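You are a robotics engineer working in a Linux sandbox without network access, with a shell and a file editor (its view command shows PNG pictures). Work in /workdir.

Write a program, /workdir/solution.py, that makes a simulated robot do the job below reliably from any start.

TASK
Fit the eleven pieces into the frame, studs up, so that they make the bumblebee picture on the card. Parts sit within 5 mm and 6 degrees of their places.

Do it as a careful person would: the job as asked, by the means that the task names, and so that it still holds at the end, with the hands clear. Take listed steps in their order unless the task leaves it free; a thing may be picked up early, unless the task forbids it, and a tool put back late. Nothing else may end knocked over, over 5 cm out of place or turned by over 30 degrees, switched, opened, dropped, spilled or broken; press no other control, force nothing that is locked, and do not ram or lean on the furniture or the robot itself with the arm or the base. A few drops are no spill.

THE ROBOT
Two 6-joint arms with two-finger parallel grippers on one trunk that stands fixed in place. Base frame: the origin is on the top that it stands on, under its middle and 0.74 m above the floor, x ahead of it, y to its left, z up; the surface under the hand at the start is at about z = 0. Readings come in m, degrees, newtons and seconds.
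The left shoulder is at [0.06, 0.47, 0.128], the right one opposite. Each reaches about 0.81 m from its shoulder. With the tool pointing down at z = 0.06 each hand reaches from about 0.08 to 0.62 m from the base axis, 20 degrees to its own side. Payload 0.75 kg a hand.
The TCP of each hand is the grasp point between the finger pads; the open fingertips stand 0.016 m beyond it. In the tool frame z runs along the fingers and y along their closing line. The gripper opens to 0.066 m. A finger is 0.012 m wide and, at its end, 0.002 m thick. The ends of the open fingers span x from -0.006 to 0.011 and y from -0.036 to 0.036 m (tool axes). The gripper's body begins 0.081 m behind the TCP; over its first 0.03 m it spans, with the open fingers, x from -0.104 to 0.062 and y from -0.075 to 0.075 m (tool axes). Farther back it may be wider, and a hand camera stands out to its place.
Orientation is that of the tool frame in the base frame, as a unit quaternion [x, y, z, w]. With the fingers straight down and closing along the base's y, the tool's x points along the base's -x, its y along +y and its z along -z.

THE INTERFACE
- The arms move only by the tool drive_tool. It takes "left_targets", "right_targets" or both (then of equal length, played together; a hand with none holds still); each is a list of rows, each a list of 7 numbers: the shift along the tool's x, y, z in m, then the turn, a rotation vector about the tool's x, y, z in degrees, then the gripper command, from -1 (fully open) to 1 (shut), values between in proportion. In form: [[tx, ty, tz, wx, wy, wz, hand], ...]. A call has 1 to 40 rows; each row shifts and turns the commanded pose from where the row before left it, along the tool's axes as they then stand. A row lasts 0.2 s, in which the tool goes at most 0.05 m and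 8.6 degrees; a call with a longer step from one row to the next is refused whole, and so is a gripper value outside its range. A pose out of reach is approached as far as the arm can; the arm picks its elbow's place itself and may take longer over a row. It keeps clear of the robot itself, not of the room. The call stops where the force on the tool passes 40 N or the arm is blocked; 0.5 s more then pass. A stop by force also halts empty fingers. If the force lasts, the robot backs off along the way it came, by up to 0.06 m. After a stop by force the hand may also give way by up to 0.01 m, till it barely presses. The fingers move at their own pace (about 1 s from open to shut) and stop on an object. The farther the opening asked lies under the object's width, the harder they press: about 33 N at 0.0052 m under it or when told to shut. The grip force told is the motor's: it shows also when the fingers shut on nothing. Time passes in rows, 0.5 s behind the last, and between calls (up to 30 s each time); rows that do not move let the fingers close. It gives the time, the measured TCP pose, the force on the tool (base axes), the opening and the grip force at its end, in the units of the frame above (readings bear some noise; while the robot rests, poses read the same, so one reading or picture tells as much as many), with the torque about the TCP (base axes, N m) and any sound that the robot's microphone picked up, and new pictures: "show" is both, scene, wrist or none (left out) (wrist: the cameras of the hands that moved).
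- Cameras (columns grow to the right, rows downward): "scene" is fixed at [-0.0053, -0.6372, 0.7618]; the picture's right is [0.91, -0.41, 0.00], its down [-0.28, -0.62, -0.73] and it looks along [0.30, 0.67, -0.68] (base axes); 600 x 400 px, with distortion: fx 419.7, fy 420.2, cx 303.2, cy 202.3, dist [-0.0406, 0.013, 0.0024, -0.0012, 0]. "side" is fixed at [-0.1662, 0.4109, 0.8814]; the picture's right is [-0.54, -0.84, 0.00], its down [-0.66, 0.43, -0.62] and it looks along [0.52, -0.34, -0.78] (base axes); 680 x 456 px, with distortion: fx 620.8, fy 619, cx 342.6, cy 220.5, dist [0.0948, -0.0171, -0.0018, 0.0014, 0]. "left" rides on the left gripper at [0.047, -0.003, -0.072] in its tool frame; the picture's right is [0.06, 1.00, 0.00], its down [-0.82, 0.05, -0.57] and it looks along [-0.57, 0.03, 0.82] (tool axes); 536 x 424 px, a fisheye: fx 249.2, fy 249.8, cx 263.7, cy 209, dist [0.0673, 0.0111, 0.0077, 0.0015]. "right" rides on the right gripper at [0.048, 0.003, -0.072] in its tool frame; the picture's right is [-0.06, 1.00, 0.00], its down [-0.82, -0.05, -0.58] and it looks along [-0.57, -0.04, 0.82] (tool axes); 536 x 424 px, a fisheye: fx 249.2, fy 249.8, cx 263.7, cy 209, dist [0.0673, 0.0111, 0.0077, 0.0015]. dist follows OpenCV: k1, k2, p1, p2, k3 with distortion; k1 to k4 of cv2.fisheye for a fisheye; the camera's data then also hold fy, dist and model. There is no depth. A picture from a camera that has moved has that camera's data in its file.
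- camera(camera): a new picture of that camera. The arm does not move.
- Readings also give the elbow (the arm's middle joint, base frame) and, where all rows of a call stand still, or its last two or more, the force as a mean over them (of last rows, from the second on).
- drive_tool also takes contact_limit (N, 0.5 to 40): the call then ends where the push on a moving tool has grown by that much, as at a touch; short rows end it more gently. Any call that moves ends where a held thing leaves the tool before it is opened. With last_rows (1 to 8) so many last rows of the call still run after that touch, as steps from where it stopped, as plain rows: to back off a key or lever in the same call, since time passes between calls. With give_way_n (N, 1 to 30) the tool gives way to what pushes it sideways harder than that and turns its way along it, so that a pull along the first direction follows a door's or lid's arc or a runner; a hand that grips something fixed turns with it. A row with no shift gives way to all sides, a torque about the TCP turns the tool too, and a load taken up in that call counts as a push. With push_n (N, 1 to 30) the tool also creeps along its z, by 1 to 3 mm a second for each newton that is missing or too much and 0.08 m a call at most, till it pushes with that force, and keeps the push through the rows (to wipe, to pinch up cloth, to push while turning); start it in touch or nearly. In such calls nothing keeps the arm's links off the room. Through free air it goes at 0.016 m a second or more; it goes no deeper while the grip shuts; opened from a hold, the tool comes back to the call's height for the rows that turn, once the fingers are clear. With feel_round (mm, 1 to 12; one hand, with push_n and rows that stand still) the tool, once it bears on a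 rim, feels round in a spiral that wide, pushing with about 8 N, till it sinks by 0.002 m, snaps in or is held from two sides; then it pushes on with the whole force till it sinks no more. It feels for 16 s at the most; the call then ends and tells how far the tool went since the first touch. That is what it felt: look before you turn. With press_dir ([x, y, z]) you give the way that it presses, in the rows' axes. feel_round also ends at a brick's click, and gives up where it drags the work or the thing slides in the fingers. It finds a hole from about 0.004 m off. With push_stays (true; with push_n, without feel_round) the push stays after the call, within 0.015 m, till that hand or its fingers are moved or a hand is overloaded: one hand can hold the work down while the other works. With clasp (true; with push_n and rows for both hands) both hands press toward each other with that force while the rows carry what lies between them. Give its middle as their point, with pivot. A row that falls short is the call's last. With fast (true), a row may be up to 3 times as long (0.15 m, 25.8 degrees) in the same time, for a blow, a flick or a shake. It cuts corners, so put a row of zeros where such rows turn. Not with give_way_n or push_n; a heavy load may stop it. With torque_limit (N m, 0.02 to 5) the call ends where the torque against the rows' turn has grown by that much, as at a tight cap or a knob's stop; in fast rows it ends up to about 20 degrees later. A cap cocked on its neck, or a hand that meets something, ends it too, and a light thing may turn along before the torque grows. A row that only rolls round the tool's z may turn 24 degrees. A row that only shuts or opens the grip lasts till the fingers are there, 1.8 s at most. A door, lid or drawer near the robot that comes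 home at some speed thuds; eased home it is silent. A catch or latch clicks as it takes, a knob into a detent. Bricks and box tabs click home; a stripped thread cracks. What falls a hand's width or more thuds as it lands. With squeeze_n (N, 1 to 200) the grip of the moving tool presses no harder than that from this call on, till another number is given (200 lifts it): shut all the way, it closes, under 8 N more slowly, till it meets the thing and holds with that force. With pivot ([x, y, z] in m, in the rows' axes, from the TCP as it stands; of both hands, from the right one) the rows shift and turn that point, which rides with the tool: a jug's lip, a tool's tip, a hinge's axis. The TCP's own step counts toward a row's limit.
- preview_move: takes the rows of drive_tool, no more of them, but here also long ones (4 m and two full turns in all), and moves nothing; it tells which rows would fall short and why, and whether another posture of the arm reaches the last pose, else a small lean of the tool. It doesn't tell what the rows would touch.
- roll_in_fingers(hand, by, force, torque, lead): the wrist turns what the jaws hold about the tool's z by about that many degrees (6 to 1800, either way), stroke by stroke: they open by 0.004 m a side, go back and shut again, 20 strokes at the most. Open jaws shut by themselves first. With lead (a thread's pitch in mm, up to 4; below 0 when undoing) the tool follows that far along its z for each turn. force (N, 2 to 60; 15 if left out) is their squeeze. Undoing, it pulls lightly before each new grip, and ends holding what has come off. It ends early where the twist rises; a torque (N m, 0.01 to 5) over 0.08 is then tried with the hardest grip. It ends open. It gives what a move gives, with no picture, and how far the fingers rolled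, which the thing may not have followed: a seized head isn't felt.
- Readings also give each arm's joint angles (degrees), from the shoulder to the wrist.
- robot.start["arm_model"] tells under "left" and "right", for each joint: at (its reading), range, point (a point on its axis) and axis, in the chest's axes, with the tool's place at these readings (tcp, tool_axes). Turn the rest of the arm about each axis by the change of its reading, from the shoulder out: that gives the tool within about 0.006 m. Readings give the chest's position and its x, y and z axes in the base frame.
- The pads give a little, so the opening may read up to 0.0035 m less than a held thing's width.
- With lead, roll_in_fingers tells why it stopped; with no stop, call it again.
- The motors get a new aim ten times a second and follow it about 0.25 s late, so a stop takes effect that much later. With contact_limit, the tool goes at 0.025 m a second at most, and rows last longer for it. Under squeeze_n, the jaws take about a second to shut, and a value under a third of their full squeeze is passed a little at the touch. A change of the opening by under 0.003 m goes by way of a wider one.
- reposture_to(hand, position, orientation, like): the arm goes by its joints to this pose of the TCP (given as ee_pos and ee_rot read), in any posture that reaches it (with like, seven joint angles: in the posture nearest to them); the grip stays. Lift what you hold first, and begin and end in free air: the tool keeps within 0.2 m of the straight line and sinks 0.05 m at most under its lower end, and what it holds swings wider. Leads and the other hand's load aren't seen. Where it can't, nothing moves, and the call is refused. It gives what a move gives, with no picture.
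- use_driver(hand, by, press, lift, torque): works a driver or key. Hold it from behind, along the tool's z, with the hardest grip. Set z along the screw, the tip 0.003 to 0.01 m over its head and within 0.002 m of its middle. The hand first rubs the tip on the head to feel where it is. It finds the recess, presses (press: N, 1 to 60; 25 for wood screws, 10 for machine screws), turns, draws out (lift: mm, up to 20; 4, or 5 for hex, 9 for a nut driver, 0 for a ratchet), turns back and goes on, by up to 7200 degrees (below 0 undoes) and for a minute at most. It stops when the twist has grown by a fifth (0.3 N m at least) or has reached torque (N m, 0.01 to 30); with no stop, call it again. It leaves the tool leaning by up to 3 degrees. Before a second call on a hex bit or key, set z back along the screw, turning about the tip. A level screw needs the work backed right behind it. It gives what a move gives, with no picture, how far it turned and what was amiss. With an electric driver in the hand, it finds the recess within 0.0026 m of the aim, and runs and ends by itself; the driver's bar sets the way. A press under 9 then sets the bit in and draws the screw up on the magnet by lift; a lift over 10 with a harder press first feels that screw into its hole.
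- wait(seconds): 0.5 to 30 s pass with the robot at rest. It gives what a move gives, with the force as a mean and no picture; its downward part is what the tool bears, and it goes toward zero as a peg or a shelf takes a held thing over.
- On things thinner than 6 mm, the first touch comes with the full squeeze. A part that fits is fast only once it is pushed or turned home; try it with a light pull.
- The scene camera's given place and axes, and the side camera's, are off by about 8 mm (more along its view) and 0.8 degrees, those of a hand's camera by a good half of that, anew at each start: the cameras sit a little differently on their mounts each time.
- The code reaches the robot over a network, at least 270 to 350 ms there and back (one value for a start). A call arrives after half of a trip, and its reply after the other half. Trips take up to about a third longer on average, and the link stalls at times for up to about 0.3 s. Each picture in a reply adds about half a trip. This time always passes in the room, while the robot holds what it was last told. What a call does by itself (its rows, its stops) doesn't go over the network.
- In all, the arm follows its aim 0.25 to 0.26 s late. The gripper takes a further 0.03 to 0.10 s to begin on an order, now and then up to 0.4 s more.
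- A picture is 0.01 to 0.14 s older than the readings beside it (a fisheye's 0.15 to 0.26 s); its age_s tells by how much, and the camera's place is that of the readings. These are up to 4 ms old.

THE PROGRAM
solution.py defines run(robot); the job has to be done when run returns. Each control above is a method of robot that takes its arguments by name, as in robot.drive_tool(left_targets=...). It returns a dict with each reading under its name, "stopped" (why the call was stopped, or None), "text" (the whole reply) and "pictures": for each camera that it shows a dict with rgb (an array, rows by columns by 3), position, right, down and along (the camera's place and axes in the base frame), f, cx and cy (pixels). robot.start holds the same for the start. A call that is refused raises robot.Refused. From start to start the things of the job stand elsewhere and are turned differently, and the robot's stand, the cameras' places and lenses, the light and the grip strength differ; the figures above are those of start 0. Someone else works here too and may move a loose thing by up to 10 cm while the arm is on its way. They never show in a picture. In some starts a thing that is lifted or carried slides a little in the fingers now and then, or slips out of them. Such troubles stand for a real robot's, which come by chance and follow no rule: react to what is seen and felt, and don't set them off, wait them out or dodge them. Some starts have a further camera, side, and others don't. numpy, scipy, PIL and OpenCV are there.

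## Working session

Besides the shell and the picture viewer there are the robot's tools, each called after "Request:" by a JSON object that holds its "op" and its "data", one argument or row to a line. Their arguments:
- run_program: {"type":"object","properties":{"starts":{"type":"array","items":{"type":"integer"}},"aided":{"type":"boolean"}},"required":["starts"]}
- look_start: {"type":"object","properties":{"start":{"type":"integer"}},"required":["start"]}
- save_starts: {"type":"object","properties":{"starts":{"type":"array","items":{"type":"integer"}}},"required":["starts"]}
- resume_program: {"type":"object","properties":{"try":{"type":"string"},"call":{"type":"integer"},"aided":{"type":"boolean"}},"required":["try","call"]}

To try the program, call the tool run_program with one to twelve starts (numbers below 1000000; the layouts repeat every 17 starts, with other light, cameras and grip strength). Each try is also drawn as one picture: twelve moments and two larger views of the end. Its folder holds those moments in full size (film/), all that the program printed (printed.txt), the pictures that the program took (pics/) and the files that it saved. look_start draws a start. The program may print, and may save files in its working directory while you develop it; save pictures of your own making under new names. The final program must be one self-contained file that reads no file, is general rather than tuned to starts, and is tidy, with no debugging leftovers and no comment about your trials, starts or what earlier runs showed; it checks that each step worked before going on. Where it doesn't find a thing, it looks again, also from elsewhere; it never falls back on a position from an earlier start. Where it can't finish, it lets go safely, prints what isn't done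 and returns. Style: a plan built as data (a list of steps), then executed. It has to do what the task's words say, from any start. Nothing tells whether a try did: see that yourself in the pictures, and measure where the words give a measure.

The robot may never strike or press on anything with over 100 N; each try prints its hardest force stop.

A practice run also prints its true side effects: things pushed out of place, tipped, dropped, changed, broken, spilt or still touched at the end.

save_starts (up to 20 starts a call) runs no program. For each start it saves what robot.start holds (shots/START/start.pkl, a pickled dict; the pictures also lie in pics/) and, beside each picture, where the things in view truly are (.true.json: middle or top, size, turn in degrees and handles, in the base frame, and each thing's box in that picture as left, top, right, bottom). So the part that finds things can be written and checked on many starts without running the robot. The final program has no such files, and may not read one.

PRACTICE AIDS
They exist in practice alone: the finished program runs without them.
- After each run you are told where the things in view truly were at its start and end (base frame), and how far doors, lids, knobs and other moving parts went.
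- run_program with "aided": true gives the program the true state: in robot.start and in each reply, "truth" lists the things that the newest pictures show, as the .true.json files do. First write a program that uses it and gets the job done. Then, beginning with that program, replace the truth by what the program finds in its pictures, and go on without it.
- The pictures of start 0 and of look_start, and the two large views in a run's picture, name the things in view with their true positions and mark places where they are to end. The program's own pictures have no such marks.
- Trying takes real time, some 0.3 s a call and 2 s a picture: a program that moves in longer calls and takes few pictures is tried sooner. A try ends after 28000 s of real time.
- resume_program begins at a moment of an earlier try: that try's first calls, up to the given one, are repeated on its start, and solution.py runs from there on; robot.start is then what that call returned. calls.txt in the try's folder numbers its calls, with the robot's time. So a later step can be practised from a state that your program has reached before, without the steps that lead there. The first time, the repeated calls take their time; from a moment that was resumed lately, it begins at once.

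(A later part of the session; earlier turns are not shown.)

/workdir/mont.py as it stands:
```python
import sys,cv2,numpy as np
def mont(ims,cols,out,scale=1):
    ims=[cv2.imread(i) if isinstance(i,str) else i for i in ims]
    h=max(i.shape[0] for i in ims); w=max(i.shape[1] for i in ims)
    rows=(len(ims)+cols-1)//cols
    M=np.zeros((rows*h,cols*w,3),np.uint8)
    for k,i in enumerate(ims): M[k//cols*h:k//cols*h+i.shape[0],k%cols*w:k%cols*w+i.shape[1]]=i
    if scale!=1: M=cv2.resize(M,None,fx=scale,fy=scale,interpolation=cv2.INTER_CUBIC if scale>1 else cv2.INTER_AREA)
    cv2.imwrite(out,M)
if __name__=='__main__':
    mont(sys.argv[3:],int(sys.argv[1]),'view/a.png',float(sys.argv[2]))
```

```bash
cd /workdir; cat src/10_base.py src/20_shapes.py
```

```text
import itertools

import cv2
import numpy as np
from scipy.spatial.transform import Rotation

# Lengths are in millimetres and angles in radians, unless a name says otherwise.
DEG = np.pi / 180

# ---------------------------------------------------------------- the puzzle

STUDS = """
bbbbbbbbbbbbbbbbbbbyyyyb
bbbbbbwwwbbbwwwbbbyyyyyy
bbbbbwwwwwbwwwwwbbyyyyyy
bkbbbwwwwwbwwwwwbbbyyyyb
bbkbbbwwwwbwwwwbbbbbbbbb
bbbkbbbwwwbwwwbbbbbbbbbb
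bbbkkkyykkyykkyybbbbbbbb
bbkkkkyykkyykkyykbbbbbbb
bkkwkkyykkyykkyykkbbbbbb
bkkkkkyykkyykkyykkkkbbbb
bkrrkkyykkyykkyykkbbrrrb
bbkkkkyykkyykkyykbbrryrr
bbbbbkyykkyykkyybbbrryrr
bbbbbbbkbbkbbkbbbbbbrrrb
bwbbbbkbbkbbkbbbbbbbbgbb
wywbbbbbbbbbbbbbgbbgbgbg
gwggbgggbggbgggbgggggggg
gggggggggggggggggggggggg
""".split()
TILING = """
HHCSSLLL
HCCSSGGL
HCCGGGPL
TTTTOOPP
MMBOONPN
MBBBBNNN
""".split()
NAMES = {"H": "hooked", "C": "chunky", "S": "square", "L": "large corner", "G": "long stepped",
         "P": "pronged", "T": "straight", "O": "short stepped", "M": "small corner",
         "B": "branched", "N": "notched"}

PITCH, CELL = 8.0, 24.0
INSET = 0.5                     # a piece's sides stand this far inside its cells
BODY, STUD, STUD_RADIUS = 16.0, 1.7, 2.4
INNER = np.array([96.5, 72.5])  # half sizes of the frame
OUTER = np.array([112.5, 88.5])
FLOOR, RIM = 8.0, 17.0
PLATE = np.array([[-35.2, -86.6], [35.2, -74.3]])
BOARD = np.array([395.0, 160.0])
BOARD_TOP, BOARD_RIM = 9.0, 6.0
CARD_PITCH, CARD_WIDTH, CARD_LENGTH, CARD_MARGIN, CARD_SLOPE = 13.73, 420.0, 302.0, 31.4, 60.3 * DEG

GROUND, BLUE, GREEN, RED, YELLOW, WHITE, BLACK, WOOD, GOLD, LINING, GREY, TABLE, BESIDE = range(13)
STUD_COLOURS = np.array([[" bgrywk".index(c) for c in row] for row in STUDS[::-1]]).T


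# ---------------------------------------------------------------- poses (single ones or stacks)

X, Y, Z = np.eye(3)


def pose(shift=(0, 0, 0), turn=(0, 0, 0)):
    shift, turn = np.broadcast_arrays(np.array(shift, float), np.array(turn, float))
    matrix = np.zeros(shift.shape[:-1] + (4, 4))
    matrix[..., :3, :3] = Rotation.from_rotvec(turn.reshape(-1, 3).copy()).as_matrix().reshape(shift.shape + (3,))
    matrix[..., :3, 3], matrix[..., 3, 3] = shift, 1
    return matrix


def about(axis, angle):
    return pose(turn=np.multiply.outer(angle, axis))


def flat(x, y, z, yaw):
    return pose((x, y, z), (0, 0, yaw))


def raised(matrix, height):
    return pose((0, 0, height)) @ matrix


def inverse(matrix):
    return np.linalg.inv(matrix)


def apply(matrix, points):
    shift = matrix[..., :3, 3]
    return np.asarray(points) @ np.swapaxes(matrix[..., :3, :3], -1, -2) + (shift[:, None] if shift.ndim > 1 else shift)


def twist(matrix):
    return np.concatenate([matrix[..., :3, 3], Rotation.from_matrix(matrix[..., :3, :3]).as_rotvec()], -1)


def between(start, end):
    """The shift and turn from one pose to another, in the first one's axes."""
    return twist(inverse(start) @ end)


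def heading(matrix):
    return np.arctan2(matrix[..., 1, 0], matrix[..., 0, 0])


def slant(matrix):
    return np.arccos(np.clip(np.abs(matrix[..., 2, 2]), 0, 1))


def wrap(angle):
    return (angle + np.pi) % (2 * np.pi) - np.pi


def norm(vectors):
    return np.linalg.norm(vectors, axis=-1)


# ---------------------------------------------------------------- solid models

def line_samples(start, end, spacing):
    start, end = np.array(start, float), np.array(end, float)
    length = norm(end - start)
    count = max(1, int(round(length / spacing)))
    share = (np.arange(count)[:, None] + 0.5) / count
    return np.c_[start + share * (end - start), np.tile((end - start) / length, (count, 1))]


def ring_samples(low, high, z, spacing):
    corners = [(low[0], low[1], z), (high[0], low[1], z), (high[0], high[1], z), (low[0], high[1], z)]
    return np.vstack([line_samples(corners[k - 1], corners[k], spacing) for k in range(4)])


def marks(spots, z, material, weight=1.0):
    return np.stack(np.broadcast_arrays(spots[:, 0], spots[:, 1], z, material, weight), -1)


class Shape:
    """Painted boxes, samples (point, direction) of the edges that may show,
    and marks (point, material, weight) by which it is searched for."""

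    def ready(self, boxes, edges, marks):
        self.boxes, self.edges, self.marks = np.array(boxes, float), np.vstack(edges), np.vstack(marks)
        low, high = self.boxes[:, 0].min(0), self.boxes[:, 1].max(0)
        self.middle, self.radius = (low + high) / 2, norm(high - low) / 2 + STUD

    def cast(self, origin, rays):
        """Depth and material where rays in the shape's own axes first meet it."""
        rays = np.where(np.abs(rays) < 1e-9, 1e-9, rays)
        depth = np.full(len(rays), np.inf)
        for low, high in self.boxes:
            a, b = ((low - origin) / rays).T, ((high - origin) / rays).T
            near, far = np.minimum(a, b).max(0), np.maximum(a, b).min(0)
            depth = np.where((near < far) & (near > 0), np.minimum(depth, near), depth)
        depth = self.relief(origin, rays, depth)
        material = np.full(len(rays), GROUND)
        hit = np.isfinite(depth)
        material[hit] = self.paint(origin + rays[hit] * depth[hit, None])
        return depth, material

    def relief(self, origin, rays, depth):
        return depth


class PieceShape(Shape):
    """Origin under the middle of the bounding box, x to the picture's right, y to its top."""

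    def __init__(self, letter):
        cells = np.array([[c == letter for c in row] for row in TILING[::-1]]).T
        low, high = np.argwhere(cells).min(0), np.argwhere(cells).max(0) + 1
        self.cells = cells[low[0]:high[0], low[1]:high[1]]
        self.half = (high - low) * CELL / 2
        self.home = np.r_[(low + high - cells.shape) * CELL / 2, FLOOR]
        colours = STUD_COLOURS * np.kron(cells, np.ones((3, 3), int))
        self.colours = np.pad(colours[3 * low[0]:3 * high[0], 3 * low[1]:3 * high[1]], 1)
        self.studs = (np.argwhere(self.colours) - 0.5) * PITCH - self.half
        around = cv2.dilate((self.colours > 0).astype(np.uint8), np.ones((3, 3))) > (self.colours > 0)
        self.ready(list(self.rectangles()), list(self.seams()), [
            marks(self.studs, BODY, self.colours[self.colours > 0]),
            marks((np.argwhere(around) - 0.5) * PITCH - self.half, BODY, BESIDE, 0.6)])

    def rectangles(self):
        spans = [itertools.combinations(range(n + 1), 2) for n in self.cells.shape]
        full = [(a, c, b, d) for (a, b), (c, d) in itertools.product(*spans) if self.cells[a:b, c:d].all()]
        for box in full:
            if not any(other != box and other[0] <= box[0] and other[1] <= box[1]
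                       and other[2] >= box[2] and other[3] >= box[3] for other in full):
                yield [np.r_[np.array(box[:2]) * CELL - self.half + INSET, 0],
                       np.r_[np.array(box[2:]) * CELL - self.half - INSET, BODY]]

    def seams(self):
        solid = self.colours > 0
        for i, j in np.ndindex(solid.shape[0] - 1, solid.shape[1] - 1):
            corner = np.array([i, j]) * PITCH - self.half
            for across, along in ((np.array([1, 0]), np.array([0, 1])), (np.array([0, 1]), np.array([1, 0]))):
                a, b = self.colours[tuple([i, j] + along)], self.colours[i + 1, j + 1]
                if a != b:
                    start = corner + across * INSET * (int(b > 0) - int(a > 0))
                    for z in (BODY,) if a and b else (BODY, 0):
                        yield line_samples([*start, z], [*(start + along * PITCH), z], PITCH / 3)
            block = solid[i:i + 2, j:j + 2].astype(int)
            if 0 < block.sum() < 4:
                spot = corner + INSET * np.sign([np.diff(block.sum(1))[0], np.diff(block.sum(0))[0]])
                yield line_samples([*spot, 1], [*spot, BODY - 1], 3.5)

    def paint(self, points):
        index = np.floor((points[:, :2] + self.half) / PITCH).astype(int) + 1
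        index = np.clip(index, 0, np.array(self.colours.shape) - 1)
        return self.colours[index[:, 0], index[:, 1]]

    def relief(self, origin, rays, depth):
        reach = (BODY + STUD - origin[2]) / rays[:, 2]
        spots = origin + rays * reach[:, None]
        on_stud = norm((spots[:, :2] + self.half) % PITCH - PITCH / 2) < STUD_RADIUS
        return np.where(on_stud & (reach > 0) & (reach < depth) & (self.paint(spots) > 0), reach, depth)


class FrameShape(Shape):
    """Origin under the frame's middle, the name plate toward -y."""

    def __init__(self):
        (a, b), (c, d) = INNER, OUTER
        boxes = [[(-c, -d, 0), (c, -b, RIM)], [(-c, b, 0), (c, d, RIM)], [(-c, -d, 0), (-a, d, RIM)],
                 [(a, -d, 0), (c, d, RIM)], [(-a, -b, 0), (a, b, FLOOR)]]
        rings = ((-INNER, INNER, RIM), (-INNER, INNER, FLOOR), (-OUTER, OUTER, RIM), (*PLATE, RIM))
        bands = ((INNER - 12, LINING, 0.5), (INNER + 8, WOOD, 1), (OUTER + 14, GROUND, 0.5))
        self.ready(boxes, [ring_samples(*ring, 4.0) for ring in rings],
                   [marks(ring_samples(-half, half, 0, 20), RIM, *rest) for half, *rest in bands])

    def paint(self, points):
        plate = (points[:, :2] > PLATE[0]).all(1) & (points[:, :2] < PLATE[1]).all(1)
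        lining = (np.abs(points[:, :2]) < INNER - 1e-3).all(1)
        return np.where(plate, GOLD, np.where(lining, LINING, WOOD))


class BoardShape:
    """The grey board under the frame. It is searched for but not fitted."""

    def __init__(self):
        inner = BOARD - BOARD_RIM
        self.marks = np.vstack([marks(ring_samples(-inner - gap, inner + gap, 0, 50), BOARD_TOP, material)
                                for gap, material in ((-20, GREY), (-6, GREY), (6, TABLE), (20, TABLE))])


class CardShape:
    """Origin at the middle of the front foot, x to the picture's right. It is searched for but not fitted."""

    def __init__(self):
        index = np.argwhere(STUD_COLOURS)
        index = index[index[:, 1] % 2 == 0]
        face = np.c_[(index + 0.5 - [12, 0]) * CARD_PITCH + [0, CARD_MARGIN], np.zeros(len(index))]
        points = apply(about(X, CARD_SLOPE), face)
        self.marks = marks(points, points[:, 2], STUD_COLOURS[tuple(index.T)])
        outline = ring_samples((-CARD_WIDTH / 2, 0), (CARD_WIDTH / 2, CARD_LENGTH), 0, 20)
        self.outline = apply(about(X, CARD_SLOPE), outline[:, :3])


def finger_outline(opening, corners, spacing):
    """For each finger, samples along corners that count y outward from its pad."""
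    for side in (-1, 1):
        points = ((np.array(corners) + [0, opening / 2, 0]) * [1, side, 1])[::side]
        yield np.vstack([line_samples(a, b, spacing) for a, b in zip(points, points[1:])])


# How a finger shows to its own hand's camera, from the middle of its tip: the sharp part, and all that it hides.
FINGER_EDGE = [(9.7, 15.9, -27.9), (5.1, 1.3, 0), (5, 0, 0), (-5.05, 0, 0), (-13.3, 2.2, -23)]
FINGER_COVER = [(-40, 200, -97), (60, 200, -60), (19, 70, -55), (16, 34, -52), (12.5, 23.5, -42), *FINGER_EDGE,
                (-33, 5.5, -80), (-40, 5.5, -97)]
```

```bash
cd /workdir; cat src/30_vision.py
```

```text
# ---------------------------------------------------------------- pictures

# Colour classes in (log brightness, log red/green, log blue/green): means, spreads and the three correlations.
COLOUR_CLASSES = [
    ((5.16, 0.02, -0.06), (0.23, 0.028, 0.037), (-0.2, 0.2, -0.2)),
    ((5.27, 0.11, -0.22), (0.16, 0.030, 0.038), (-0.2, 0.2, -0.3)),
    ((4.78, -0.46, 0.28), (0.26, 0.090, 0.049), (0.0, -0.1, -0.6)),
    ((4.50, -0.57, -0.49), (0.28, 0.126, 0.093), (0.2, 0.4, 0.7)),
    ((4.51, 0.89, -0.08), (0.25, 0.164, 0.077), (-0.4, 0.3, -0.3)),
    ((4.80, 0.25, -1.37), (0.28, 0.062, 0.395), (-0.7, 0.7, -0.6)),
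    ((4.02, -0.01, -0.05), (0.28, 0.072, 0.095), (0.0, 0.1, -0.7)),
    ((4.60, 0.26, -0.30), (0.26, 0.053, 0.071), (-0.1, 0.2, -0.7)),
]
# The materials that each colour class may be.
MEANINGS = [(GROUND, WHITE, LINING, GREY), (GROUND, LINING, TABLE, GOLD), (BLUE,), (GREEN,), (RED,), (YELLOW, GOLD),
            (BLACK,), (WOOD,)]
LOOKS = np.array([[material in meaning for material in range(BESIDE)] for meaning in MEANINGS], np.float32)


def colour_features(rgb):
    logs = np.log(rgb + 12.0)
    return np.stack([logs.mean(-1), logs[..., 0] - logs[..., 1], logs[..., 2] - logs[..., 1]], -1)


def class_shares(features):
    scores = []
    for mean, spread, (a, b, c) in COLOUR_CLASSES:
        whitener = np.linalg.cholesky(np.linalg.inv(np.outer(spread, spread) * [[1, a, b], [a, 1, c], [b, c, 1]]))
        white = (features - np.float32(mean)) @ whitener.astype(np.float32)
        scores.append((1 + (white * white).sum(-1) / 8) ** -5.5 * float(np.linalg.det(whitener)))
    scores = np.stack(scores, -1)
    return scores / scores.sum(-1, keepdims=True)


def lookup(image, pixels):
    """Interpolated image values at an array of (column, row) places."""
    places = pixels.reshape(-1, pixels.shape[-2], 2).astype(np.float32)
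    layers = image.reshape(*image.shape[:2], -1)
    parts = [cv2.remap(layers[..., k:k + 4], places, None, cv2.INTER_LINEAR, borderMode=cv2.BORDER_REPLICATE)
             for k in range(0, layers.shape[2], 4)]
    return np.concatenate([p.reshape(*pixels.shape[:-1], -1) for p in parts], -1)


class Picture:
    def __init__(self, data):
        self.data = data
        self.rgb = data["rgb"].astype(np.float32)
        axes = np.array([data["right"], data["down"], data["along"]]).T
        self.given = pose(np.array(data["position"]) * 1000, Rotation.from_matrix(axes).as_rotvec())
        self.clear = np.zeros(self.rgb.shape[:2], np.uint8)
        self.clear[3:-3, 3:-3] = 1
        if data["model"] == "fisheye":
            rows, columns = np.indices(self.clear.shape)
            self.clear[np.hypot(columns - data["cx"], rows - data["cy"]) > 1.1 * data["f"]] = 0

    def classify(self):
        """Tells for each pixel in plain view how well it suits every material."""
        features = colour_features(cv2.GaussianBlur(self.rgb, (0, 0), 0.7))
        sample, tint = features[self.clear > 0][::50], np.zeros(3, np.float32)
        for _ in range(3):
            pale = class_shares(sample - tint)[:, :2]
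            usual = np.float32([mean for mean, *_ in COLOUR_CLASSES[:2]])
            tint = (pale.sum(1) @ sample - pale.sum(0) @ usual) / (pale.sum() + 20)
        self.shares = class_shares(features - tint) * self.clear[..., None] @ LOOKS

    def project(self, points):
        k = self.data["dist"]
        if self.data["model"] == "fisheye":
            radius = np.hypot(points[..., 0], points[..., 1]) + 1e-9
            angle = np.minimum(np.arctan2(radius, points[..., 2]), 1.5)
            s = angle * angle
            scale = angle * (1 + s * (k[0] + s * (k[1] + s * (k[2] + s * k[3])))) / radius
            x, y = points[..., 0] * scale, points[..., 1] * scale
        else:
            a, b = np.moveaxis(points[..., :2] / np.maximum(points[..., 2:], 1), -1, 0)
            s = np.minimum(a * a + b * b, 2)
            scale = 1 + s * (k[0] + s * (k[1] + s * k[4]))
            x = a * scale + 2 * k[2] * a * b + k[3] * (s + 2 * a * a)
            y = b * scale + 2 * k[3] * a * b + k[2] * (s + 2 * b * b)
        return np.stack([self.data["f"] * x + self.data["cx"], self.data["fy"] * y + self.data["cy"]], -1)

    def hide(self, outline):
        """Takes what lies behind an outline, given in the camera's axes, out of plain view."""
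        polygon = np.rint(self.project(outline)).astype(np.int32)
        cv2.fillPoly(self.clear, [polygon], 0)
        cv2.polylines(self.clear, [polygon], True, 0, 4)

    def sees(self, pixels):
        limit = np.array(self.clear.shape[::-1]) - 1
        index = np.clip(np.rint(pixels), 0, limit).astype(int)
        return self.clear[index[..., 1], index[..., 0]] > 0

    def edge_geometry(self, points, tangents):
        """Pixels of edge points, the edges' normals, and how a point's shift moves it along the normal."""
        pixels = self.project(points)
        slopes = np.stack([self.project(points + 0.01 * axis) - pixels for axis in np.eye(3)], -1) / 0.01
        run = np.einsum("nij,nj->ni", slopes, tangents)
        normals = np.c_[-run[:, 1], run[:, 0]] / (norm(run)[:, None] + 1e-9)
        gradients = np.einsum("ni,nij->nj", normals, slopes)
        return pixels, normals, gradients, norm(run) / (norm(gradients) + 1e-9)

    def step_offsets(self, pixels, normals):
        """Where the colour steps along each normal, in pixels, and how sure that is. Shade counts little."""
        steps = np.linspace(-3.5, 3.5, 15)
        line = pixels[:, None] + normals[:, None] * steps[:, None]
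        aside = np.c_[normals[:, 1], -normals[:, 0]][:, None]
        colours = sum(lookup(self.rgb, line + aside * k) for k in (-1, 0, 1)) / 3
        before, after = colours[:, :3].mean(1), colours[:, -3:].mean(1)
        middle, jump = (before + after) / 2, after - before
        shade = 0.12 * middle
        axis = jump - shade * ((shade * jump).sum(1) / (25 + (shade * shade).sum(1)))[:, None]
        contrast = np.maximum((axis * jump).sum(1), 1e-6)
        share = np.einsum("nsc,nc->ns", colours - middle[:, None], axis) / contrast[:, None]
        rising = (share[:, :-1] < 0) & (share[:, 1:] >= 0)
        k, rows = rising.argmax(1), np.arange(len(pixels))
        rise = np.maximum(share[rows, k + 1] - share[rows, k], 1e-6)
        offsets = steps[k] - 0.5 * share[rows, k] / rise
        sure = (rising.sum(1) == 1) & (np.abs(offsets) < 2.2) & (contrast > 150) & (rise > 0.08)
        return offsets, np.where(sure, 1 / np.sqrt(0.3 ** 2 + 100 / contrast), 0)

    def class_offsets(self, pixels, normals, first, second, reach):
        """Where one colour class gives way to the other along each normal, within reach."""
        steps = np.arange(-reach - 4, reach + 5)
        shares = lookup(self.shares, pixels[:, None] + normals[:, None] * steps[:, None])
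        rows = np.arange(len(pixels))
        a, b = (np.cumsum(shares[rows, :, c], 1) for c in (first, second))
        score = np.minimum(a[:, 3:-5] - a[:, :-8], b[:, 8:] - b[:, 5:-3]) / 3
        score += 0.1 * ((a - b)[:, 3:-5] + (a - b)[:, 4:-4] - (a - b)[:, :-8] - (a - b)[:, 8:]) / 7
        best = (score - 0.3 * np.abs(steps[4:-4]) / reach).argmax(1)
        sure = (score[rows, best] > 0.4) & ((LOOKS.T @ LOOKS)[first, second] == 0)
        return steps[4:-4][best].astype(float), np.where(sure, 1 / (1 + 0.1 * reach), 0)


# ---------------------------------------------------------------- fitting models to a picture

def doubt(shift, height, tilt_deg, yaw_deg):
    return np.array([shift, shift, height, tilt_deg * DEG, tilt_deg * DEG, yaw_deg * DEG])


class Body:
    """A shape (or a camera) with a pose in its parent's axes, and how far that pose is in doubt, if at all."""

    def __init__(self, shape, place=None, doubt=None, parent=None, name=""):
        self.shape, self.place, self.doubt, self.parent, self.name = shape, place, doubt, parent, name

    def chain(self):
        return [self] + (self.parent.chain() if self.parent else [])

    def world(self):
        return self.parent.world() @ self.place if self.parent else self.place

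    def attach(self, parent, doubt):
        self.place = inverse(parent.world()) @ self.world() if parent else self.world()
        self.parent, self.doubt = parent, doubt

    def stiffness(self, change):
        """How hard a pose holds against a change. A thing that was moved lets go of its old pose."""
        if self.doubt.ndim == 2:
            return np.linalg.inv(self.doubt)
        return np.diag(1 / (self.doubt ** 2 + change ** 2 / 6))


def cast(bodies, places, rays):
    """Depth, body number and material that rays from the camera meet first."""
    depth, owner, material = np.full(len(rays), np.inf), np.full(len(rays), -1), np.full(len(rays), GROUND)
    for number, (body, place) in enumerate(zip(bodies, places)):
        middle = apply(place, body.shape.middle)
        near = np.flatnonzero(middle @ middle - (rays @ middle) ** 2 < body.shape.radius ** 2)
        if len(near):
            reach, paint = body.shape.cast(inverse(place)[:3, 3], rays[near] @ place[:3, :3])
            first = reach < depth[near]
            depth[near[first]], owner[near[first]], material[near[first]] = reach[first], number, paint[first]
    return depth, owner, material


def find_edges(picture, camera, bodies, reach):
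    """Pairs each cleanly visible edge sample with its place in the picture."""
    view = inverse(camera.world())
    places = [view @ body.world() for body in bodies]
    local = np.vstack([body.shape.edges for body in bodies])
    owner = np.concatenate([np.full(len(body.shape.edges), k) for k, body in enumerate(bodies)])
    points = np.vstack([apply(p, b.shape.edges[:, :3]) for p, b in zip(places, bodies)])
    tangents = np.vstack([b.shape.edges[:, 3:] @ p[:3, :3].T for p, b in zip(places, bodies)])
    pixels, normals, gradients, broadside = picture.edge_geometry(points, tangents)
    keep = np.flatnonzero(picture.sees(pixels + 4 * normals) & picture.sees(pixels - 4 * normals) & (broadside > 0.3))
    sideways = gradients[keep] / norm(gradients[keep])[:, None] ** 2
    rays = points[keep, None] + sideways[:, None] * np.array([-3, -1.5, -0.3, 0.3, 1.5, 3])[:, None]
    depth, seen, material = (a.reshape(-1, 6) for a in cast(bodies, places, (rays / norm(rays)[..., None]).reshape(-1, 3)))
    own = ((seen[:, 2:4] == owner[keep, None]) & (np.abs(depth[:, 2:4] - norm(points[keep])[:, None]) < 2)).any(1)
    clean = own & (material[:, :3] == material[:, 2:3]).all(1) & (material[:, 3:] == material[:, 3:4]).all(1)
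    clean &= material[:, 2] != material[:, 3]
    keep, material = keep[clean], material[clean]
    if not len(keep):
        return None
    if reach:
        offsets, weights = picture.class_offsets(pixels[keep], normals[keep], material[:, 2], material[:, 3], reach)
    else:
        offsets, weights = picture.step_offsets(pixels[keep], normals[keep])
    return {"owner": owner[keep], "local": local[keep, :3], "normals": normals[keep], "weights": weights,
            "pixels": pixels[keep] + normals[keep] * offsets[:, None], "gradients": gradients[keep],
            "material": material[:, 2:4]}


def fit(picture, camera, bodies, beliefs, reaches):
    """Moves the bodies that have a believed pose, as far as its doubt lets them, till the models lie on the
    picture's edges. Gives for each model how many of its edge samples should show and how many were met."""
    free = list(beliefs)
    counts = np.zeros((len(bodies), 2), int)
    for reach in reaches:
        edges = find_edges(picture, camera, bodies, reach)
        if edges is None:
            break
        signs = np.array([[(f in b.chain()) - (f in camera.chain()) for f in free] for b in bodies])[edges["owner"]]
        for softness in (3, 1.5, 1):
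            eye = camera.world()
            places = np.array([body.world() for body in bodies])[edges["owner"]]
            points = np.einsum("nij,nj->ni", places[:, :3, :3], edges["local"]) + places[:, :3, 3]
            misses = ((edges["pixels"] - picture.project(apply(inverse(eye), points))) * edges["normals"]).sum(1)
            gradients = edges["gradients"] @ eye[:3, :3].T
            columns = []
            for k, body in enumerate(free):
                place = body.world()
                lever = np.cross(points - place[:3, 3], gradients)
                columns.append(np.c_[gradients @ place[:3, :3], lever @ place[:3, :3]] * signs[:, k:k + 1])
            slopes = np.hstack(columns)
            scale = softness * (0.5 + 0.25 * reach)
            weights = 0.3 * edges["weights"] ** 2 / (1 + (misses / scale) ** 2) ** 2
            normal, pull = slopes.T @ (slopes * weights[:, None]), slopes.T @ (weights * misses)
            for k, body in enumerate(free):
                part, back = slice(6 * k, 6 * k + 6), between(body.place, beliefs[body])
                normal[part, part] += body.stiffness(back)
                pull[part] += body.stiffness(back) @ back
            for body, step in zip(free, np.linalg.solve(normal, pull).reshape(-1, 6)):
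                body.place = body.place @ pose(step[:3], step[3:])
        met = (edges["weights"] > 0) & (np.abs(misses) < 1.0)
        counts = np.stack([np.bincount(edges["owner"], w, len(bodies)) for w in (np.ones(len(met)), met)], 1)
        covariance = np.linalg.inv(normal)
        for k, body in enumerate(free):
            body.covariance = covariance[6 * k:6 * k + 6, 6 * k:6 * k + 6]
        picture.last = dict(edges, misses=misses, slopes=slopes, w=weights, normal=normal)
    return counts


def fit_mount(pictures, mount, opening):
    """Where a hand's camera truly sits, from the outline of the fingers in pictures with various backgrounds."""
    blend = Picture(dict(pictures[0].data, rgb=np.mean([picture.rgb for picture in pictures], 0)))
    samples = np.vstack(list(finger_outline(opening, FINGER_EDGE, 1.5)))
    given, brightness = mount, np.log(blend.rgb.max(2) + 10)
    for stage in range(6):
        points, tangents = apply(inverse(mount), samples[:, :3]), samples[:, 3:] @ mount[:3, :3]
        pixels, normals, gradients, _ = blend.edge_geometry(points, tangents)
        if stage == 0:
            shifts = np.mgrid[-14:15, -14:15, -28:29:2].reshape(3, -1).T
            tried = blend.project(points - shifts[:, None])
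            contrast = lookup(brightness, tried + 3 * normals) - lookup(brightness, tried - 3 * normals)
            mount = mount @ pose(shifts[np.minimum(contrast, 0.7).sum((1, 2)).argmax()])
            continue
        offsets, weights = blend.step_offsets(pixels, normals)
        weights = weights / np.hypot(1, offsets * stage / 3)
        trust = 1 / np.array([3, 3, 7, 0.4 * DEG, 0.4 * DEG, 0.4 * DEG])
        slopes = np.vstack([-np.c_[gradients, np.cross(points, gradients)] * weights[:, None], np.diag(trust)])
        step = np.linalg.lstsq(slopes, np.r_[offsets * weights, between(mount, given) * trust], rcond=None)[0]
        mount = mount @ pose(step[:3], step[3:])
    return mount, np.mean((weights > 0) & (np.abs(offsets) < 0.7))
```

```bash
cd /workdir; cat src/40_search.py src/60_scene.py
```

```text
# ---------------------------------------------------------------- searching a picture

GRID = 3.0
AREA = np.stack(np.mgrid[-180:870:GRID, -690:690:GRID], -1)


def spots_within(low, high, stride):
    cells = AREA[::stride, ::stride]
    return cells[(cells >= low).all(-1) & (cells <= high).all(-1)]


class Overhead:
    """Pictures laid out on level planes, where shapes are tried at every spot and turn."""

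    def __init__(self, pictures):
        self.pictures, self.pixels = pictures, {}

    def layer(self, z, material):
        """1 where the plane shows this material, -1 where it shows another, 0 where it is out of view."""
        if material == BESIDE:
            return np.maximum(self.layer(z, GROUND), self.layer(z - BODY, GROUND))
        if z not in self.pixels:
            self.pixels[z] = [picture.project(apply(inverse(picture.eye), np.insert(AREA, 2, z, -1))).astype(np.float32)
                              for picture in self.pictures]
        suits, seen = np.moveaxis(sum(lookup(np.dstack([picture.shares[..., material], picture.clear]), pixels)
                                      for picture, pixels in zip(self.pictures, self.pixels[z])), -1, 0)
        return (2 * suits - seen) / np.maximum(seen, 1)

    def colourful_spots(self, z):
        colour = sum(np.maximum(self.layer(z, material), 0) for material in (BLUE, GREEN, RED, YELLOW))
        return AREA[cv2.blur(colour, (17, 17)) > 0.12]

    def search(self, shape, spots, yaws, foot, count=1):
        """The best distinct poses with their scores, which reach 1 for a perfect match."""
        stride = np.array([AREA.shape[1], 1])
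        index = np.rint((spots - AREA[0, 0]) / GRID).astype(int) @ stride
        offsets = np.rint(apply(about(Z, yaws), shape.marks[:, :3])[..., :2] / GRID).astype(int) @ stride
        layers = {(z, material): self.layer(foot + z, int(material)).ravel()
                  for z, material in np.unique(shape.marks[:, 2:4], axis=0)}
        scores = np.zeros((len(yaws), len(spots)), np.float32)
        for (_, _, z, material, weight), offset in zip(shape.marks, offsets.T):
            scores += np.float32(weight) * layers[z, material].take(index + offset[:, None], mode="clip")
        found = []
        for _ in range(count if len(spots) else 0):
            turn, spot = np.unravel_index(scores.argmax(), scores.shape)
            found.append((scores[turn, spot] / shape.marks[:, 4].sum(), flat(*spots[spot], foot, yaws[turn])))
            scores[np.ix_(np.abs(wrap(yaws - yaws[turn])) < 25 * DEG, norm(spots - spots[spot]) < 14)] = -np.inf
        return found


# ---------------------------------------------------------------- what lies where

JUST_FOUND = doubt(30, 5, 0.3, 10)
LYING = doubt(1.5, 1, 0.3, 1)
STANDING_STILL = doubt(0.2, 0.05, 0.03, 0.08)
SEATED = doubt(0.6, 0.3, 0.4, 0.7)
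ANYHOW = doubt(6, 6, 6, 6)
WIDE, NARROW = (9, 6, 3, 0, 0), (5, 3, 0, 0)


def shows(counts):
    """Whether enough of a model's edges were met."""
    return (counts[..., 1] >= 20) & (counts[..., 1] >= 0.62 * counts[..., 0])


class Scene:
    def __init__(self):
        self.pieces = {letter: Body(PieceShape(letter), name=f"{name} piece") for letter, name in NAMES.items()}
        self.frame = Body(FrameShape(), name="frame")
        self.card, self.board = Body(CardShape(), name="card"), Body(BoardShape(), name="board")
        self.plate_votes = 0.0

    def known(self):
        return [body for body in [self.frame, *self.pieces.values()] if body.place is not None]

    def prepare(self, arm, picture):
        arm.expect(picture.read)
        picture.eye = arm.camera.world()
        for outline in finger_outline(picture.opening, FINGER_COVER, 4):
            picture.hide(apply(inverse(arm.camera.place), outline[:, :3]))
        if self.card.place is not None:
            picture.hide(apply(inverse(picture.eye) @ self.card.place, self.card.shape.outline))
        picture.classify()

    def match(self, arm, picture, bodies, starts, reaches):
        """Fits the hand and the bodies together, leaving out those that fail. Gives the ones that show and
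        the ones that should but do not."""
        failed, beliefs = [], {link: link.place for body in [arm.hand, *bodies] for link in body.chain()}
        while bodies:
            for body in beliefs:
                body.place = starts.get(body, beliefs[body]) if body not in failed else beliefs[body]
            counts = fit(picture, arm.camera, bodies, beliefs, reaches)
            bad = [body for body, count in zip(bodies, counts) if count[0] >= 30 and not shows(count)]
            if not bad and shows(counts).any():
                arm.correct(picture.read)
                picture.eye = arm.camera.world()
                return [body for body, count in zip(bodies, counts) if shows(count)], failed
            failed += bad
            bodies = [body for body in bodies if bad and body not in bad]
        for body in beliefs:
            body.place = beliefs[body]
        return [], failed

    def find(self, arm, picture, overhead, body, others, feet=(4,)):
        """Searches the whole picture for a body. Gives a pose that its edges confirm, or None."""
        if body is self.frame:
            tries = overhead.search(body.shape, spots_within((110, -260), (560, 260), 2), np.arange(0, 180, 3) * DEG,
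                                    BOARD_TOP, 2)
        else:
            tries = sum((overhead.search(body.shape, overhead.colourful_spots(foot + BODY),
                                         np.arange(0, 360, 7.5) * DEG, foot, 3) for foot in feet), [])
        for score, place in sorted(tries, key=lambda entry: -entry[0]):
            if score < 0.2:
                break
            trial = Body(body.shape, place, ANYHOW)
            counts = fit(picture, Body(None, picture.eye), [trial], {trial: place}, (6, 4, 2, 0, 0))[0]
            if DEBUG: DEBUG.append((body.name, score, counts, trial.place))
            if shows(counts) and counts[1] >= 35 and not any(overlap(trial, other) for other in others):
                return trial.place
        return None

    def survey(self, arm, picture):
        """Looks for everything in a picture taken from high up."""
        self.prepare(arm, picture)
        overhead, starts = Overhead([picture]), {}
        for body in [self.frame, *self.pieces.values()]:
            place = self.find(arm, picture, overhead, body, [])
            if place is None:
                continue
            if body is self.frame and body.place is not None and abs(wrap(heading(place) - heading(body.place))) > np.pi / 2:
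                place = place @ about(Z, np.pi)
            if body.place is None:
                body.place = flat(*place[:2, 3], BOARD_TOP if body is self.frame else 5, heading(place))
                body.doubt = JUST_FOUND * ([1, 1, 0.02, 1, 1, 1] if body is self.frame else 1)
            starts[body] = place
        seen, failed = self.match(arm, picture, list(starts), starts, (3, 0, 0, 0))
        for body in seen:
            body.doubt = np.minimum(body.doubt, LYING)
        return seen


def overlap(a, b):
    return False
DEBUG = [0]
```

```bash
cd /workdir; cat src/50_arm.py; cat solution.py; cat dev.py; cat t16.py
```

```text
# ---------------------------------------------------------------- the arms

# Each joint: its axis, and where it sits in the link before it.
JOINTS = [(Z, (0, 0, 0)), (Y, (0, 0, 0)), (Y, (59.55, 0, 300)), (Z, (0, 0, 300)), (Y, (0, 0, 0)), (Z, (0, 0, 0))]
UPPER_ARM, UPPER_BEND, FOREARM = np.hypot(59.55, 300), np.arctan2(59.55, 300), 300.0
TIP = pose((3, 0, 16.5))            # the middle of the fingertips, from the TCP; all hand poses mean this point
HAND = pose((0, 0, 199.7)) @ TIP    # the same from the wrist
DOWN = about(Y, np.pi)
WIDEST = 66.0
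JOINT_SCATTER = np.array([0.1, 0.11, 0.14, 0.14, 0.17, 0.17]) * DEG     # of the place where a moved joint sticks


class Trouble(Exception):
    """A step did not work."""


class Chain:
    """The geometry of one arm."""

    def __init__(self, shoulder):
        self.shoulder = pose(shoulder)

    def frames(self, joints):
        frames = [self.shoulder]
        for (axis, shift), angle in zip(JOINTS, np.moveaxis(joints, -1, 0)):
            frames.append(frames[-1] @ pose(shift, np.multiply.outer(angle, axis)))
        return frames[1:] + [frames[-1] @ HAND]

    def forward(self, joints):
        return self.frames(joints)[-1]

    def slopes(self, joints, place=None):
        """How each joint shifts and turns a pose that rides with the hand, in that pose's axes."""
        *links, tip = self.frames(joints)
        links = inverse(tip if place is None else place) @ np.array(links)
        axes = np.einsum("nij,nj->ni", links[:, :3, :3], [axis for axis, _ in JOINTS])
        return np.c_[np.cross(links[:, :3, 3], axes), axes].T

    def stretch(self, tips):
        return norm((tips @ inverse(HAND) - self.shoulder)[..., :3, 3])

    def solve(self, tips):
        wrist = inverse(self.shoulder) @ tips @ inverse(HAND)
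        x, y, z = np.moveaxis(wrist[..., :3, 3], -1, 0)
        cosine = np.clip((x * x + y * y + z * z - UPPER_ARM ** 2 - FOREARM ** 2) / (2 * UPPER_ARM * FOREARM), -1, 1)
        bend, waist = np.arccos(cosine), np.arctan2(y, x)
        lean = np.arctan2(np.hypot(x, y), z) - np.arctan2(FOREARM * np.sin(bend), UPPER_ARM + FOREARM * cosine)
        rest = about(Y, -lean - bend) @ about(Z, -waist) @ wrist
        return np.stack([waist, lean - UPPER_BEND, bend + UPPER_BEND, np.arctan2(rest[..., 1, 2], rest[..., 0, 2]),
                         np.arccos(np.clip(rest[..., 2, 2], -1, 1)), np.arctan2(rest[..., 2, 1], -rest[..., 2, 0])], -1)

    def to_polar(self, tip):
        """Bearing, radius and height from the shoulder, then the hand's tilt (two angles) and its spin."""
        x, y, z = (tip - self.shoulder)[:3, 3]
        local = about(Z, -np.arctan2(y, x)) @ tip
        axis = np.cross(-Z, local[:3, 2])
        tilt = axis * np.arccos(np.clip(-local[2, 2], -1, 1)) / (norm(axis) + 1e-12)
        return np.array([np.arctan2(y, x), np.hypot(x, y), z, *tilt[:2], heading(DOWN @ pose(turn=-tilt) @ local)])

    def from_polar(self, polar):
        bearing, radius, height, a, b, spin = np.moveaxis(polar, -1, 0)
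        leaning = pose(np.stack([radius, 0 * radius, height], -1), np.stack([a, b, 0 * a], -1))
        return self.shoulder @ about(Z, bearing) @ leaning @ DOWN @ about(Z, spin)


class Friction:
    """Learns how far each joint rests from its command: the middle and the half width of its dead band."""

    def __init__(self):
        self.learnt = np.zeros((6, 2))
        self.covariance = np.tile(np.diag([0.14 * DEG, 0.05 * DEG]) ** 2, (6, 1, 1))

    def lag(self, joints, directions):
        lever = (UPPER_ARM * np.sin(joints[1] + UPPER_BEND) + FOREARM * np.sin(joints[1] + joints[2])) / 400
        usual = [[0.05, 1.06 * lever - 0.18, 0.55, 0, 0, 0], [0.21, 0.1 + 0.62 * lever, 0.42, 0.17, 0.17, 0.17]]
        middle, half = np.array(usual) * DEG + self.learnt.T
        return middle - directions * half

    def forget(self, change):
        self.covariance[:, 0, 0] += min(1, norm(change)) * (0.07 * DEG) ** 2

    def learn(self, joints, directions, lags):
        surprise = np.clip(lags - self.lag(joints, directions), -0.6 * DEG, 0.6 * DEG)
        for j in np.flatnonzero(directions):
            effect = np.array([1, -directions[j]])
            shared = self.covariance[j] @ effect
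            gain = shared / (effect @ shared + JOINT_SCATTER[j] ** 2)
            self.learnt[j] += gain * surprise[j]
            self.covariance[j] += np.eye(2) * (0.015 * DEG) ** 2 - np.outer(gain, shared)


class Arm(Chain):
    def __init__(self, robot, side):
        start = robot.start
        point = np.array(start["arm_model"][side]["point"][1]) @ np.array(start["chest axes"])
        super().__init__((point + start["chest position"]) * 1000)
        self.robot, self.side, self.friction = robot, side, Friction()
        self.signs = np.array([-1, 1, 1, -1, 1, -1] if side == "left" else [1] * 6)
        self.error = np.zeros(6)       # true joint angles less the read ones
        self.hand = Body(None)
        self.take_reading(start)
        self.given_mount = inverse(self.tip()) @ Picture(start["pictures"][side]).given
        self.camera = Body(None, self.given_mount, parent=self.hand)
        slopes = self.slopes(self.read)[:3] / 7
        self.covariance, self.last_seen = np.linalg.inv(np.eye(6) / (3 * DEG) ** 2 + slopes.T @ slopes), self.read
        self.command = None
        self.opening = WIDEST

    def take_reading(self, reply):
        rough = np.array(reply[f"{self.side}_joint angles"])[[0, 1, 3, 4, 5, 6]] * self.signs * DEG
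        turn = Rotation.from_quat(reply[f"{self.side}_ee_rot"]).as_rotvec()
        miss = between(self.forward(rough), pose(np.array(reply[f"{self.side}_ee_pos"]) * 1000, turn) @ TIP)
        trust = np.repeat([1 / 0.1, 1 / (0.05 * DEG)], 3)
        slopes = np.vstack([self.slopes(rough) * trust[:, None], np.eye(6) / (0.04 * DEG)])
        self.read = rough + np.linalg.lstsq(slopes, np.r_[miss * trust, np.zeros(6)], rcond=None)[0]
        self.width = reply[f"{self.side}_grip_width"] * 1000
        self.hand.place = self.tip()
        self.reply = reply

    def tip(self):
        return self.forward(self.read + self.error)

    def photograph(self):
        picture = Picture(self.robot.camera(camera=self.side)["pictures"][self.side])
        self.read = picture.read = self.solve(picture.given @ inverse(self.given_mount))
        picture.opening = self.width
        return picture

    def expect(self, joints):
        """Puts the hand where these readings place it, in more doubt the farther it went since it last saw."""
        slopes = self.slopes(joints + self.error)
        gone = np.clip(norm(joints - self.last_seen), 0.01, 1)
        self.hand.place = self.forward(joints + self.error)
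        self.hand.doubt = slopes @ self.covariance @ slopes.T + gone * np.diag(doubt(2, 1.5, 0.5, 0.4) ** 2)

    def correct(self, joints):
        """Takes over where a picture has shown the hand to be."""
        self.error = wrap(self.solve(self.hand.place) - joints)
        back = np.linalg.inv(self.slopes(joints + self.error))
        self.covariance, self.last_seen = back @ self.hand.covariance @ back.T, joints

    def take_command(self):
        """Gives the motors an aim of known place, since rows count from the aim and not from the reading."""
        self.command = self.read - self.friction.lag(self.read, 0)
        tcp = self.forward(self.command) @ inverse(TIP)
        like = np.insert(self.command * self.signs / DEG, 2, 0)
        self.take_reading(self.robot.reposture_to(
            hand=self.side, position=(tcp[:3, 3] / 1000).tolist(), like=like.tolist(),
            orientation=Rotation.from_matrix(tcp[:3, :3]).as_quat().tolist()))

    def drive(self, commands):
        """Leads the motors' aim through these joint angles, one row each unless a step is too long for that."""
        path = [self.command]
        for command in commands:
            step = np.abs(between(*self.forward(np.array([path[-1], command])) @ inverse(TIP)))
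            count = int(max(norm(step[:3]) / 46, norm(step[3:]) / (8 * DEG))) + 1
            path += list(np.linspace(path[-1], command, count + 1)[1:])
        tcps = self.forward(np.array(path)) @ inverse(TIP)
        rows = between(tcps[:-1], tcps[1:]) * np.repeat([0.001, 1 / DEG], 3)
        rows = np.c_[rows, np.full(len(rows), 1 - 2 * self.opening / WIDEST)]
        for part in np.array_split(rows, (len(rows) + 39) // 40):
            reply = self.robot.drive_tool(**{f"{self.side}_targets": part.tolist()})
            self.take_reading(reply)
            if reply["stopped"]:
                self.take_command()
                raise Trouble(f"the {self.side} arm was stopped: {reply['stopped']}")
        self.command = path[-1]

    def grip(self, opening):
        self.opening = float(np.clip(opening, 0, WIDEST))
        self.drive([self.command])

    def follow(self, tips):
        """Travels through a row of poses, to within the dead bands."""
        before = self.read
        goals = self.solve(tips) - self.error
        self.drive([goal - self.friction.lag(goal, 0) for goal in goals])
        self.friction.forget(self.read - before)

    def shift_joints(self, change, pace=8.0):
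        """Takes up the slack of the joints that are to move, then moves them together, slowing toward the end."""
        before, directions = self.read, np.sign(change)
        length = norm(between(self.forward(before), self.forward(before + change))[:3])
        shares = 1 - np.linspace(1, 0, int(2 * length / pace) + 3) ** 1.6
        goals = before + np.r_[shares, 1][:, None] * change
        self.drive([goal - self.friction.lag(goal, directions) for goal in goals])
        self.friction.forget(change)
        return directions

    def reach(self, goal, tolerances, rider=np.eye(4), tries=4):
        """Brings the fingertips, or a pose that rides with them, to the goal. Tolerances: sideways, height,
        tilt and yaw. Only those joints move that are worth the scatter they bring."""
        trust = 1 / np.repeat(tolerances, [2, 1, 2, 1])
        for attempt in range(tries + 1):
            joints = self.read + self.error
            wanted = wrap(self.solve(goal @ inverse(rider)) - joints)
            level = pose(goal[:3, 3])
            slopes = self.slopes(joints + wanted, level) * trust[:, None]
            miss = slopes @ wanted
            if np.abs(miss).max() < 1 or attempt == tries:
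                break
            scatter = (norm(slopes.T) * JOINT_SCATTER) ** 2
            options = []
            for chosen in map(np.flatnonzero, itertools.product((0, 1), repeat=6)):
                change = np.zeros(6)
                change[chosen] = np.linalg.lstsq(slopes[:, chosen], miss, rcond=None)[0]
                options.append((norm(miss - slopes @ change) ** 2 + scatter[chosen].sum(), change))
            change = min(options, key=lambda option: option[0])[1]
            if not change.any():
                break
            directions = self.shift_joints(change)
            self.friction.learn(self.read, directions, self.read - self.command)
        return np.abs(miss).max()


import sys; sys.path.insert(0,'/workdir')
from dev import *
log=[]
def run(robot):
    try: main(robot)
    finally: pickle.dump(log,open('log.pkl','wb'))
_shift=Arm.shift_joints
def shift(a,change,**k):
    b,c0=a.read,a.command; band=a.friction.band(b); d=_shift(a,change,**k)
    log.append(dict(tag='shift',side=a.side,before=b,c0=c0,change=change,after=a.read,c1=a.command,band=band)); return d
Arm.shift_joints=shift
def go(a,goal):
    p,q=a.to_polar(a.tip()),a.to_polar(goal)
    n=int(max(np.abs(q-p)*[max(p[1],q[1])/35,1/35,1/35,1/(6*DEG),1/(6*DEG),1/(7*DEG)]))+2
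    a.follow(a.from_polar(np.linspace(p,q,n+1)[[*range(1,n+1),n]]))
def snap(robot,a,tag):
    r=robot.camera(camera=a.side)
    log.append(dict(tag=tag,side=a.side,read=a.read,width=a.width,pic=r['pictures'][a.side],truth=r.get('truth'),given_mount=a.given_mount,command=a.command))
def main(robot):
    arms={s:Arm(robot,s) for s in ('left','right')}
    log.append(dict(tag='start',start=robot.start))
    for a in arms.values():
        r0=a.read; a.take_command()
    for s,sg in (('left',1),('right',-1)):
        go(arms[s],pose((260,sg*450,220))@DOWN)
    for s,sg in (('right',-1),('left',1)):
        a=arms[s]
        for x,y,z,t in ((170,300,270,-12),(290,280,270,2),(400,330,240,25),(300,90,220,12)):
            go(a,pose((x,sg*y,z),(0,-t*DEG,0))@DOWN); snap(robot,a,'survey')
        T=truth_bodies(sum((e['truth'] for e in log if e.get('truth')),[]))
        rng=np.random.default_rng(1)
        go(a,pose((300,sg*200,150))@DOWN)
        for k,b in T.items():
            p=b.place[:3,3]
            if k!='F' and (p[1]*sg<0 or p[0]>480 or p[0]<130 or a.stretch(pose(p+[0,0,100])@DOWN)>560): continue
            if k!='F' and rng.random()<.4: continue
            for rep in range(4 if k=='F' else 1):
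                pol=a.to_polar(pose(p+[0,0,100]+(k=='F')*np.array([-30,sg*40,0]))@DOWN); pol[5]=rng.uniform(-2.6,2.6); pol[4]=-rng.uniform(0,.3)*(k=='F')-.1*(k=='F')
                go(a,a.from_polar(pol)); snap(robot,a,'over '+k)
            goal=raised(a.from_polar(pol),-45)
            for dz in (0,-5,3):
                t0=a.reply['time']
                m=a.reach(raised(goal,dz),(.3,1.,1*DEG,.3*DEG)); pass
            snap(robot,a,'near '+k)
            go(a,a.from_polar(pol))
        go(a,pose((260,sg*450,220))@DOWN)
import glob, glob as _g, pickle, sys, time
for _f in sorted(_g.glob('/workdir/src/*.py')): exec(compile(open(_f).read(),_f,'exec'))
from mont import mont
np.set_printoptions(precision=2,suppress=True,linewidth=200)
def overlay(pic,camera,bodies,scale=1.5,crop=None,text=None):
    I=cv2.resize(pic.data['rgb'][...,::-1],None,fx=scale,fy=scale,interpolation=cv2.INTER_CUBIC).copy()
    e=find_edges(pic,camera,bodies,0) if bodies else None
    if e is not None:
        M=[inverse(camera.world())@b.world() for b in bodies]
        P=np.array([apply(M[o],l) for o,l in zip(e['owner'],e['local'])]); u=pic.project(P)
        d=np.abs(((e['pixels']-u)*e['normals']).sum(1))
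        for p,w,dd in zip(u,e['weights'],d): cv2.circle(I,tuple(np.rint(((p+.5)*scale-.5)*8).astype(int)),8,(0,255,0) if w>0 and dd<1 else (255,0,255),-1,cv2.LINE_AA,3)
    if crop: I=I[int(crop[1]*scale):int(crop[3]*scale),int(crop[0]*scale):int(crop[2]*scale)].copy()
    if text: cv2.putText(I,text,(5,I.shape[0]-8),0,.55,(0,255,255),1,cv2.LINE_AA)
    return I
LET={v:k for k,v in NAMES.items()}
SHAPES={k:PieceShape(k) for k in NAMES}; SHAPES['F']=FrameShape(); SHAPES['board']=BoardShape(); SHAPES['card']=CardShape()
def truth_places(truth):
    out={}
    for t in truth:
        n=t['name'].replace(' mosaic piece','')
        k=LET.get(n) or {'mosaic frame':'F','grey project board':'board','picture card':'card'}.get(n)
        if k:
            c=np.array(t['centre'])*1e3
            out[k]=flat(c[0],c[1],t['foot_top_z'][0]*1e3 if k not in('board','card') else 0,t['yaw']*DEG)
            if k=='card': out[k]=out[k]@pose((0,-98,0))
    return out
def show(T): return np.r_[T[:3,3],heading(T)/DEG,slant(T)/DEG]
from dev import *
import dev
ALL=[]
for f in sorted(glob.glob('runs/00[78]*/log.pkl'))[int(sys.argv[1])::2]:
    log=pickle.load(open(f,'rb'))
    class R: start=log[0]['start']
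    TR=truth_places(sum((e['truth'] for e in log[::-1] if e.get('truth')),[]))
    S=Scene(); P=[]; t=time.time()
    for s in ('right','left'):
        a=Arm(R,s); L=[e for e in log if e['tag']=='survey' and e['side']==s]; pics=[]
        for e in L:
            p=Picture(e['pic']); p.read=a.solve(p.given@inverse(a.given_mount)); p.opening=66; p.truth=truth_places(e['truth']); pics.append(p)
        a.camera.place,q=fit_mount(pics,a.given_mount,66.)
        for p in [pics[i] for i in (1,3,0,2)]:
            del DEBUG[1:]; seen=S.survey(a,p); P.append(p); TR.update(p.truth)
            for n,sc,c,pl in DEBUG[1:]:
                k=LET.get(n[:-6],'F'); d=inverse(TR[k])@pl; ALL.append((k,sc,*c,norm(d[:2,3])<60 and abs(np.sin(heading(d)*(1 if k=='F' else .5)))<.15))
            #print(s,''.join(LET.get(b.name[:-6],'F') for b in seen),a.error/DEG)
    t1=time.time(); O=Overhead(P)
    sc,S.board.place=O.search(S.board.shape,spots_within((130,-150),(480,150),2),np.arange(-110,-70,1.5)*DEG,0)[0]
    sc2,S.card.place=O.search(S.card.shape,spots_within((300,-200),(680,200),1),np.arange(-120,-60,1.5)*DEG,0)[0]
    print(f,'%.1f %.1f s'%(t1-t,time.time()-t1),'board %.2f card %.2f'%(sc,sc2))
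    print('  ',' '.join('%s(%.0f,%.0f,%.0f,%.0f)'%(k,*(b.place-TR[k])[:3,3],wrap(heading(b.place)-heading(TR[k]))/DEG) if b.place is not None and k in TR else k+' ---' for k,b in [('F',S.frame),*S.pieces.items(),('board',S.board),('card',S.card)]))
pickle.dump(ALL,open('find%s.pkl'%sys.argv[1],'wb'))
```

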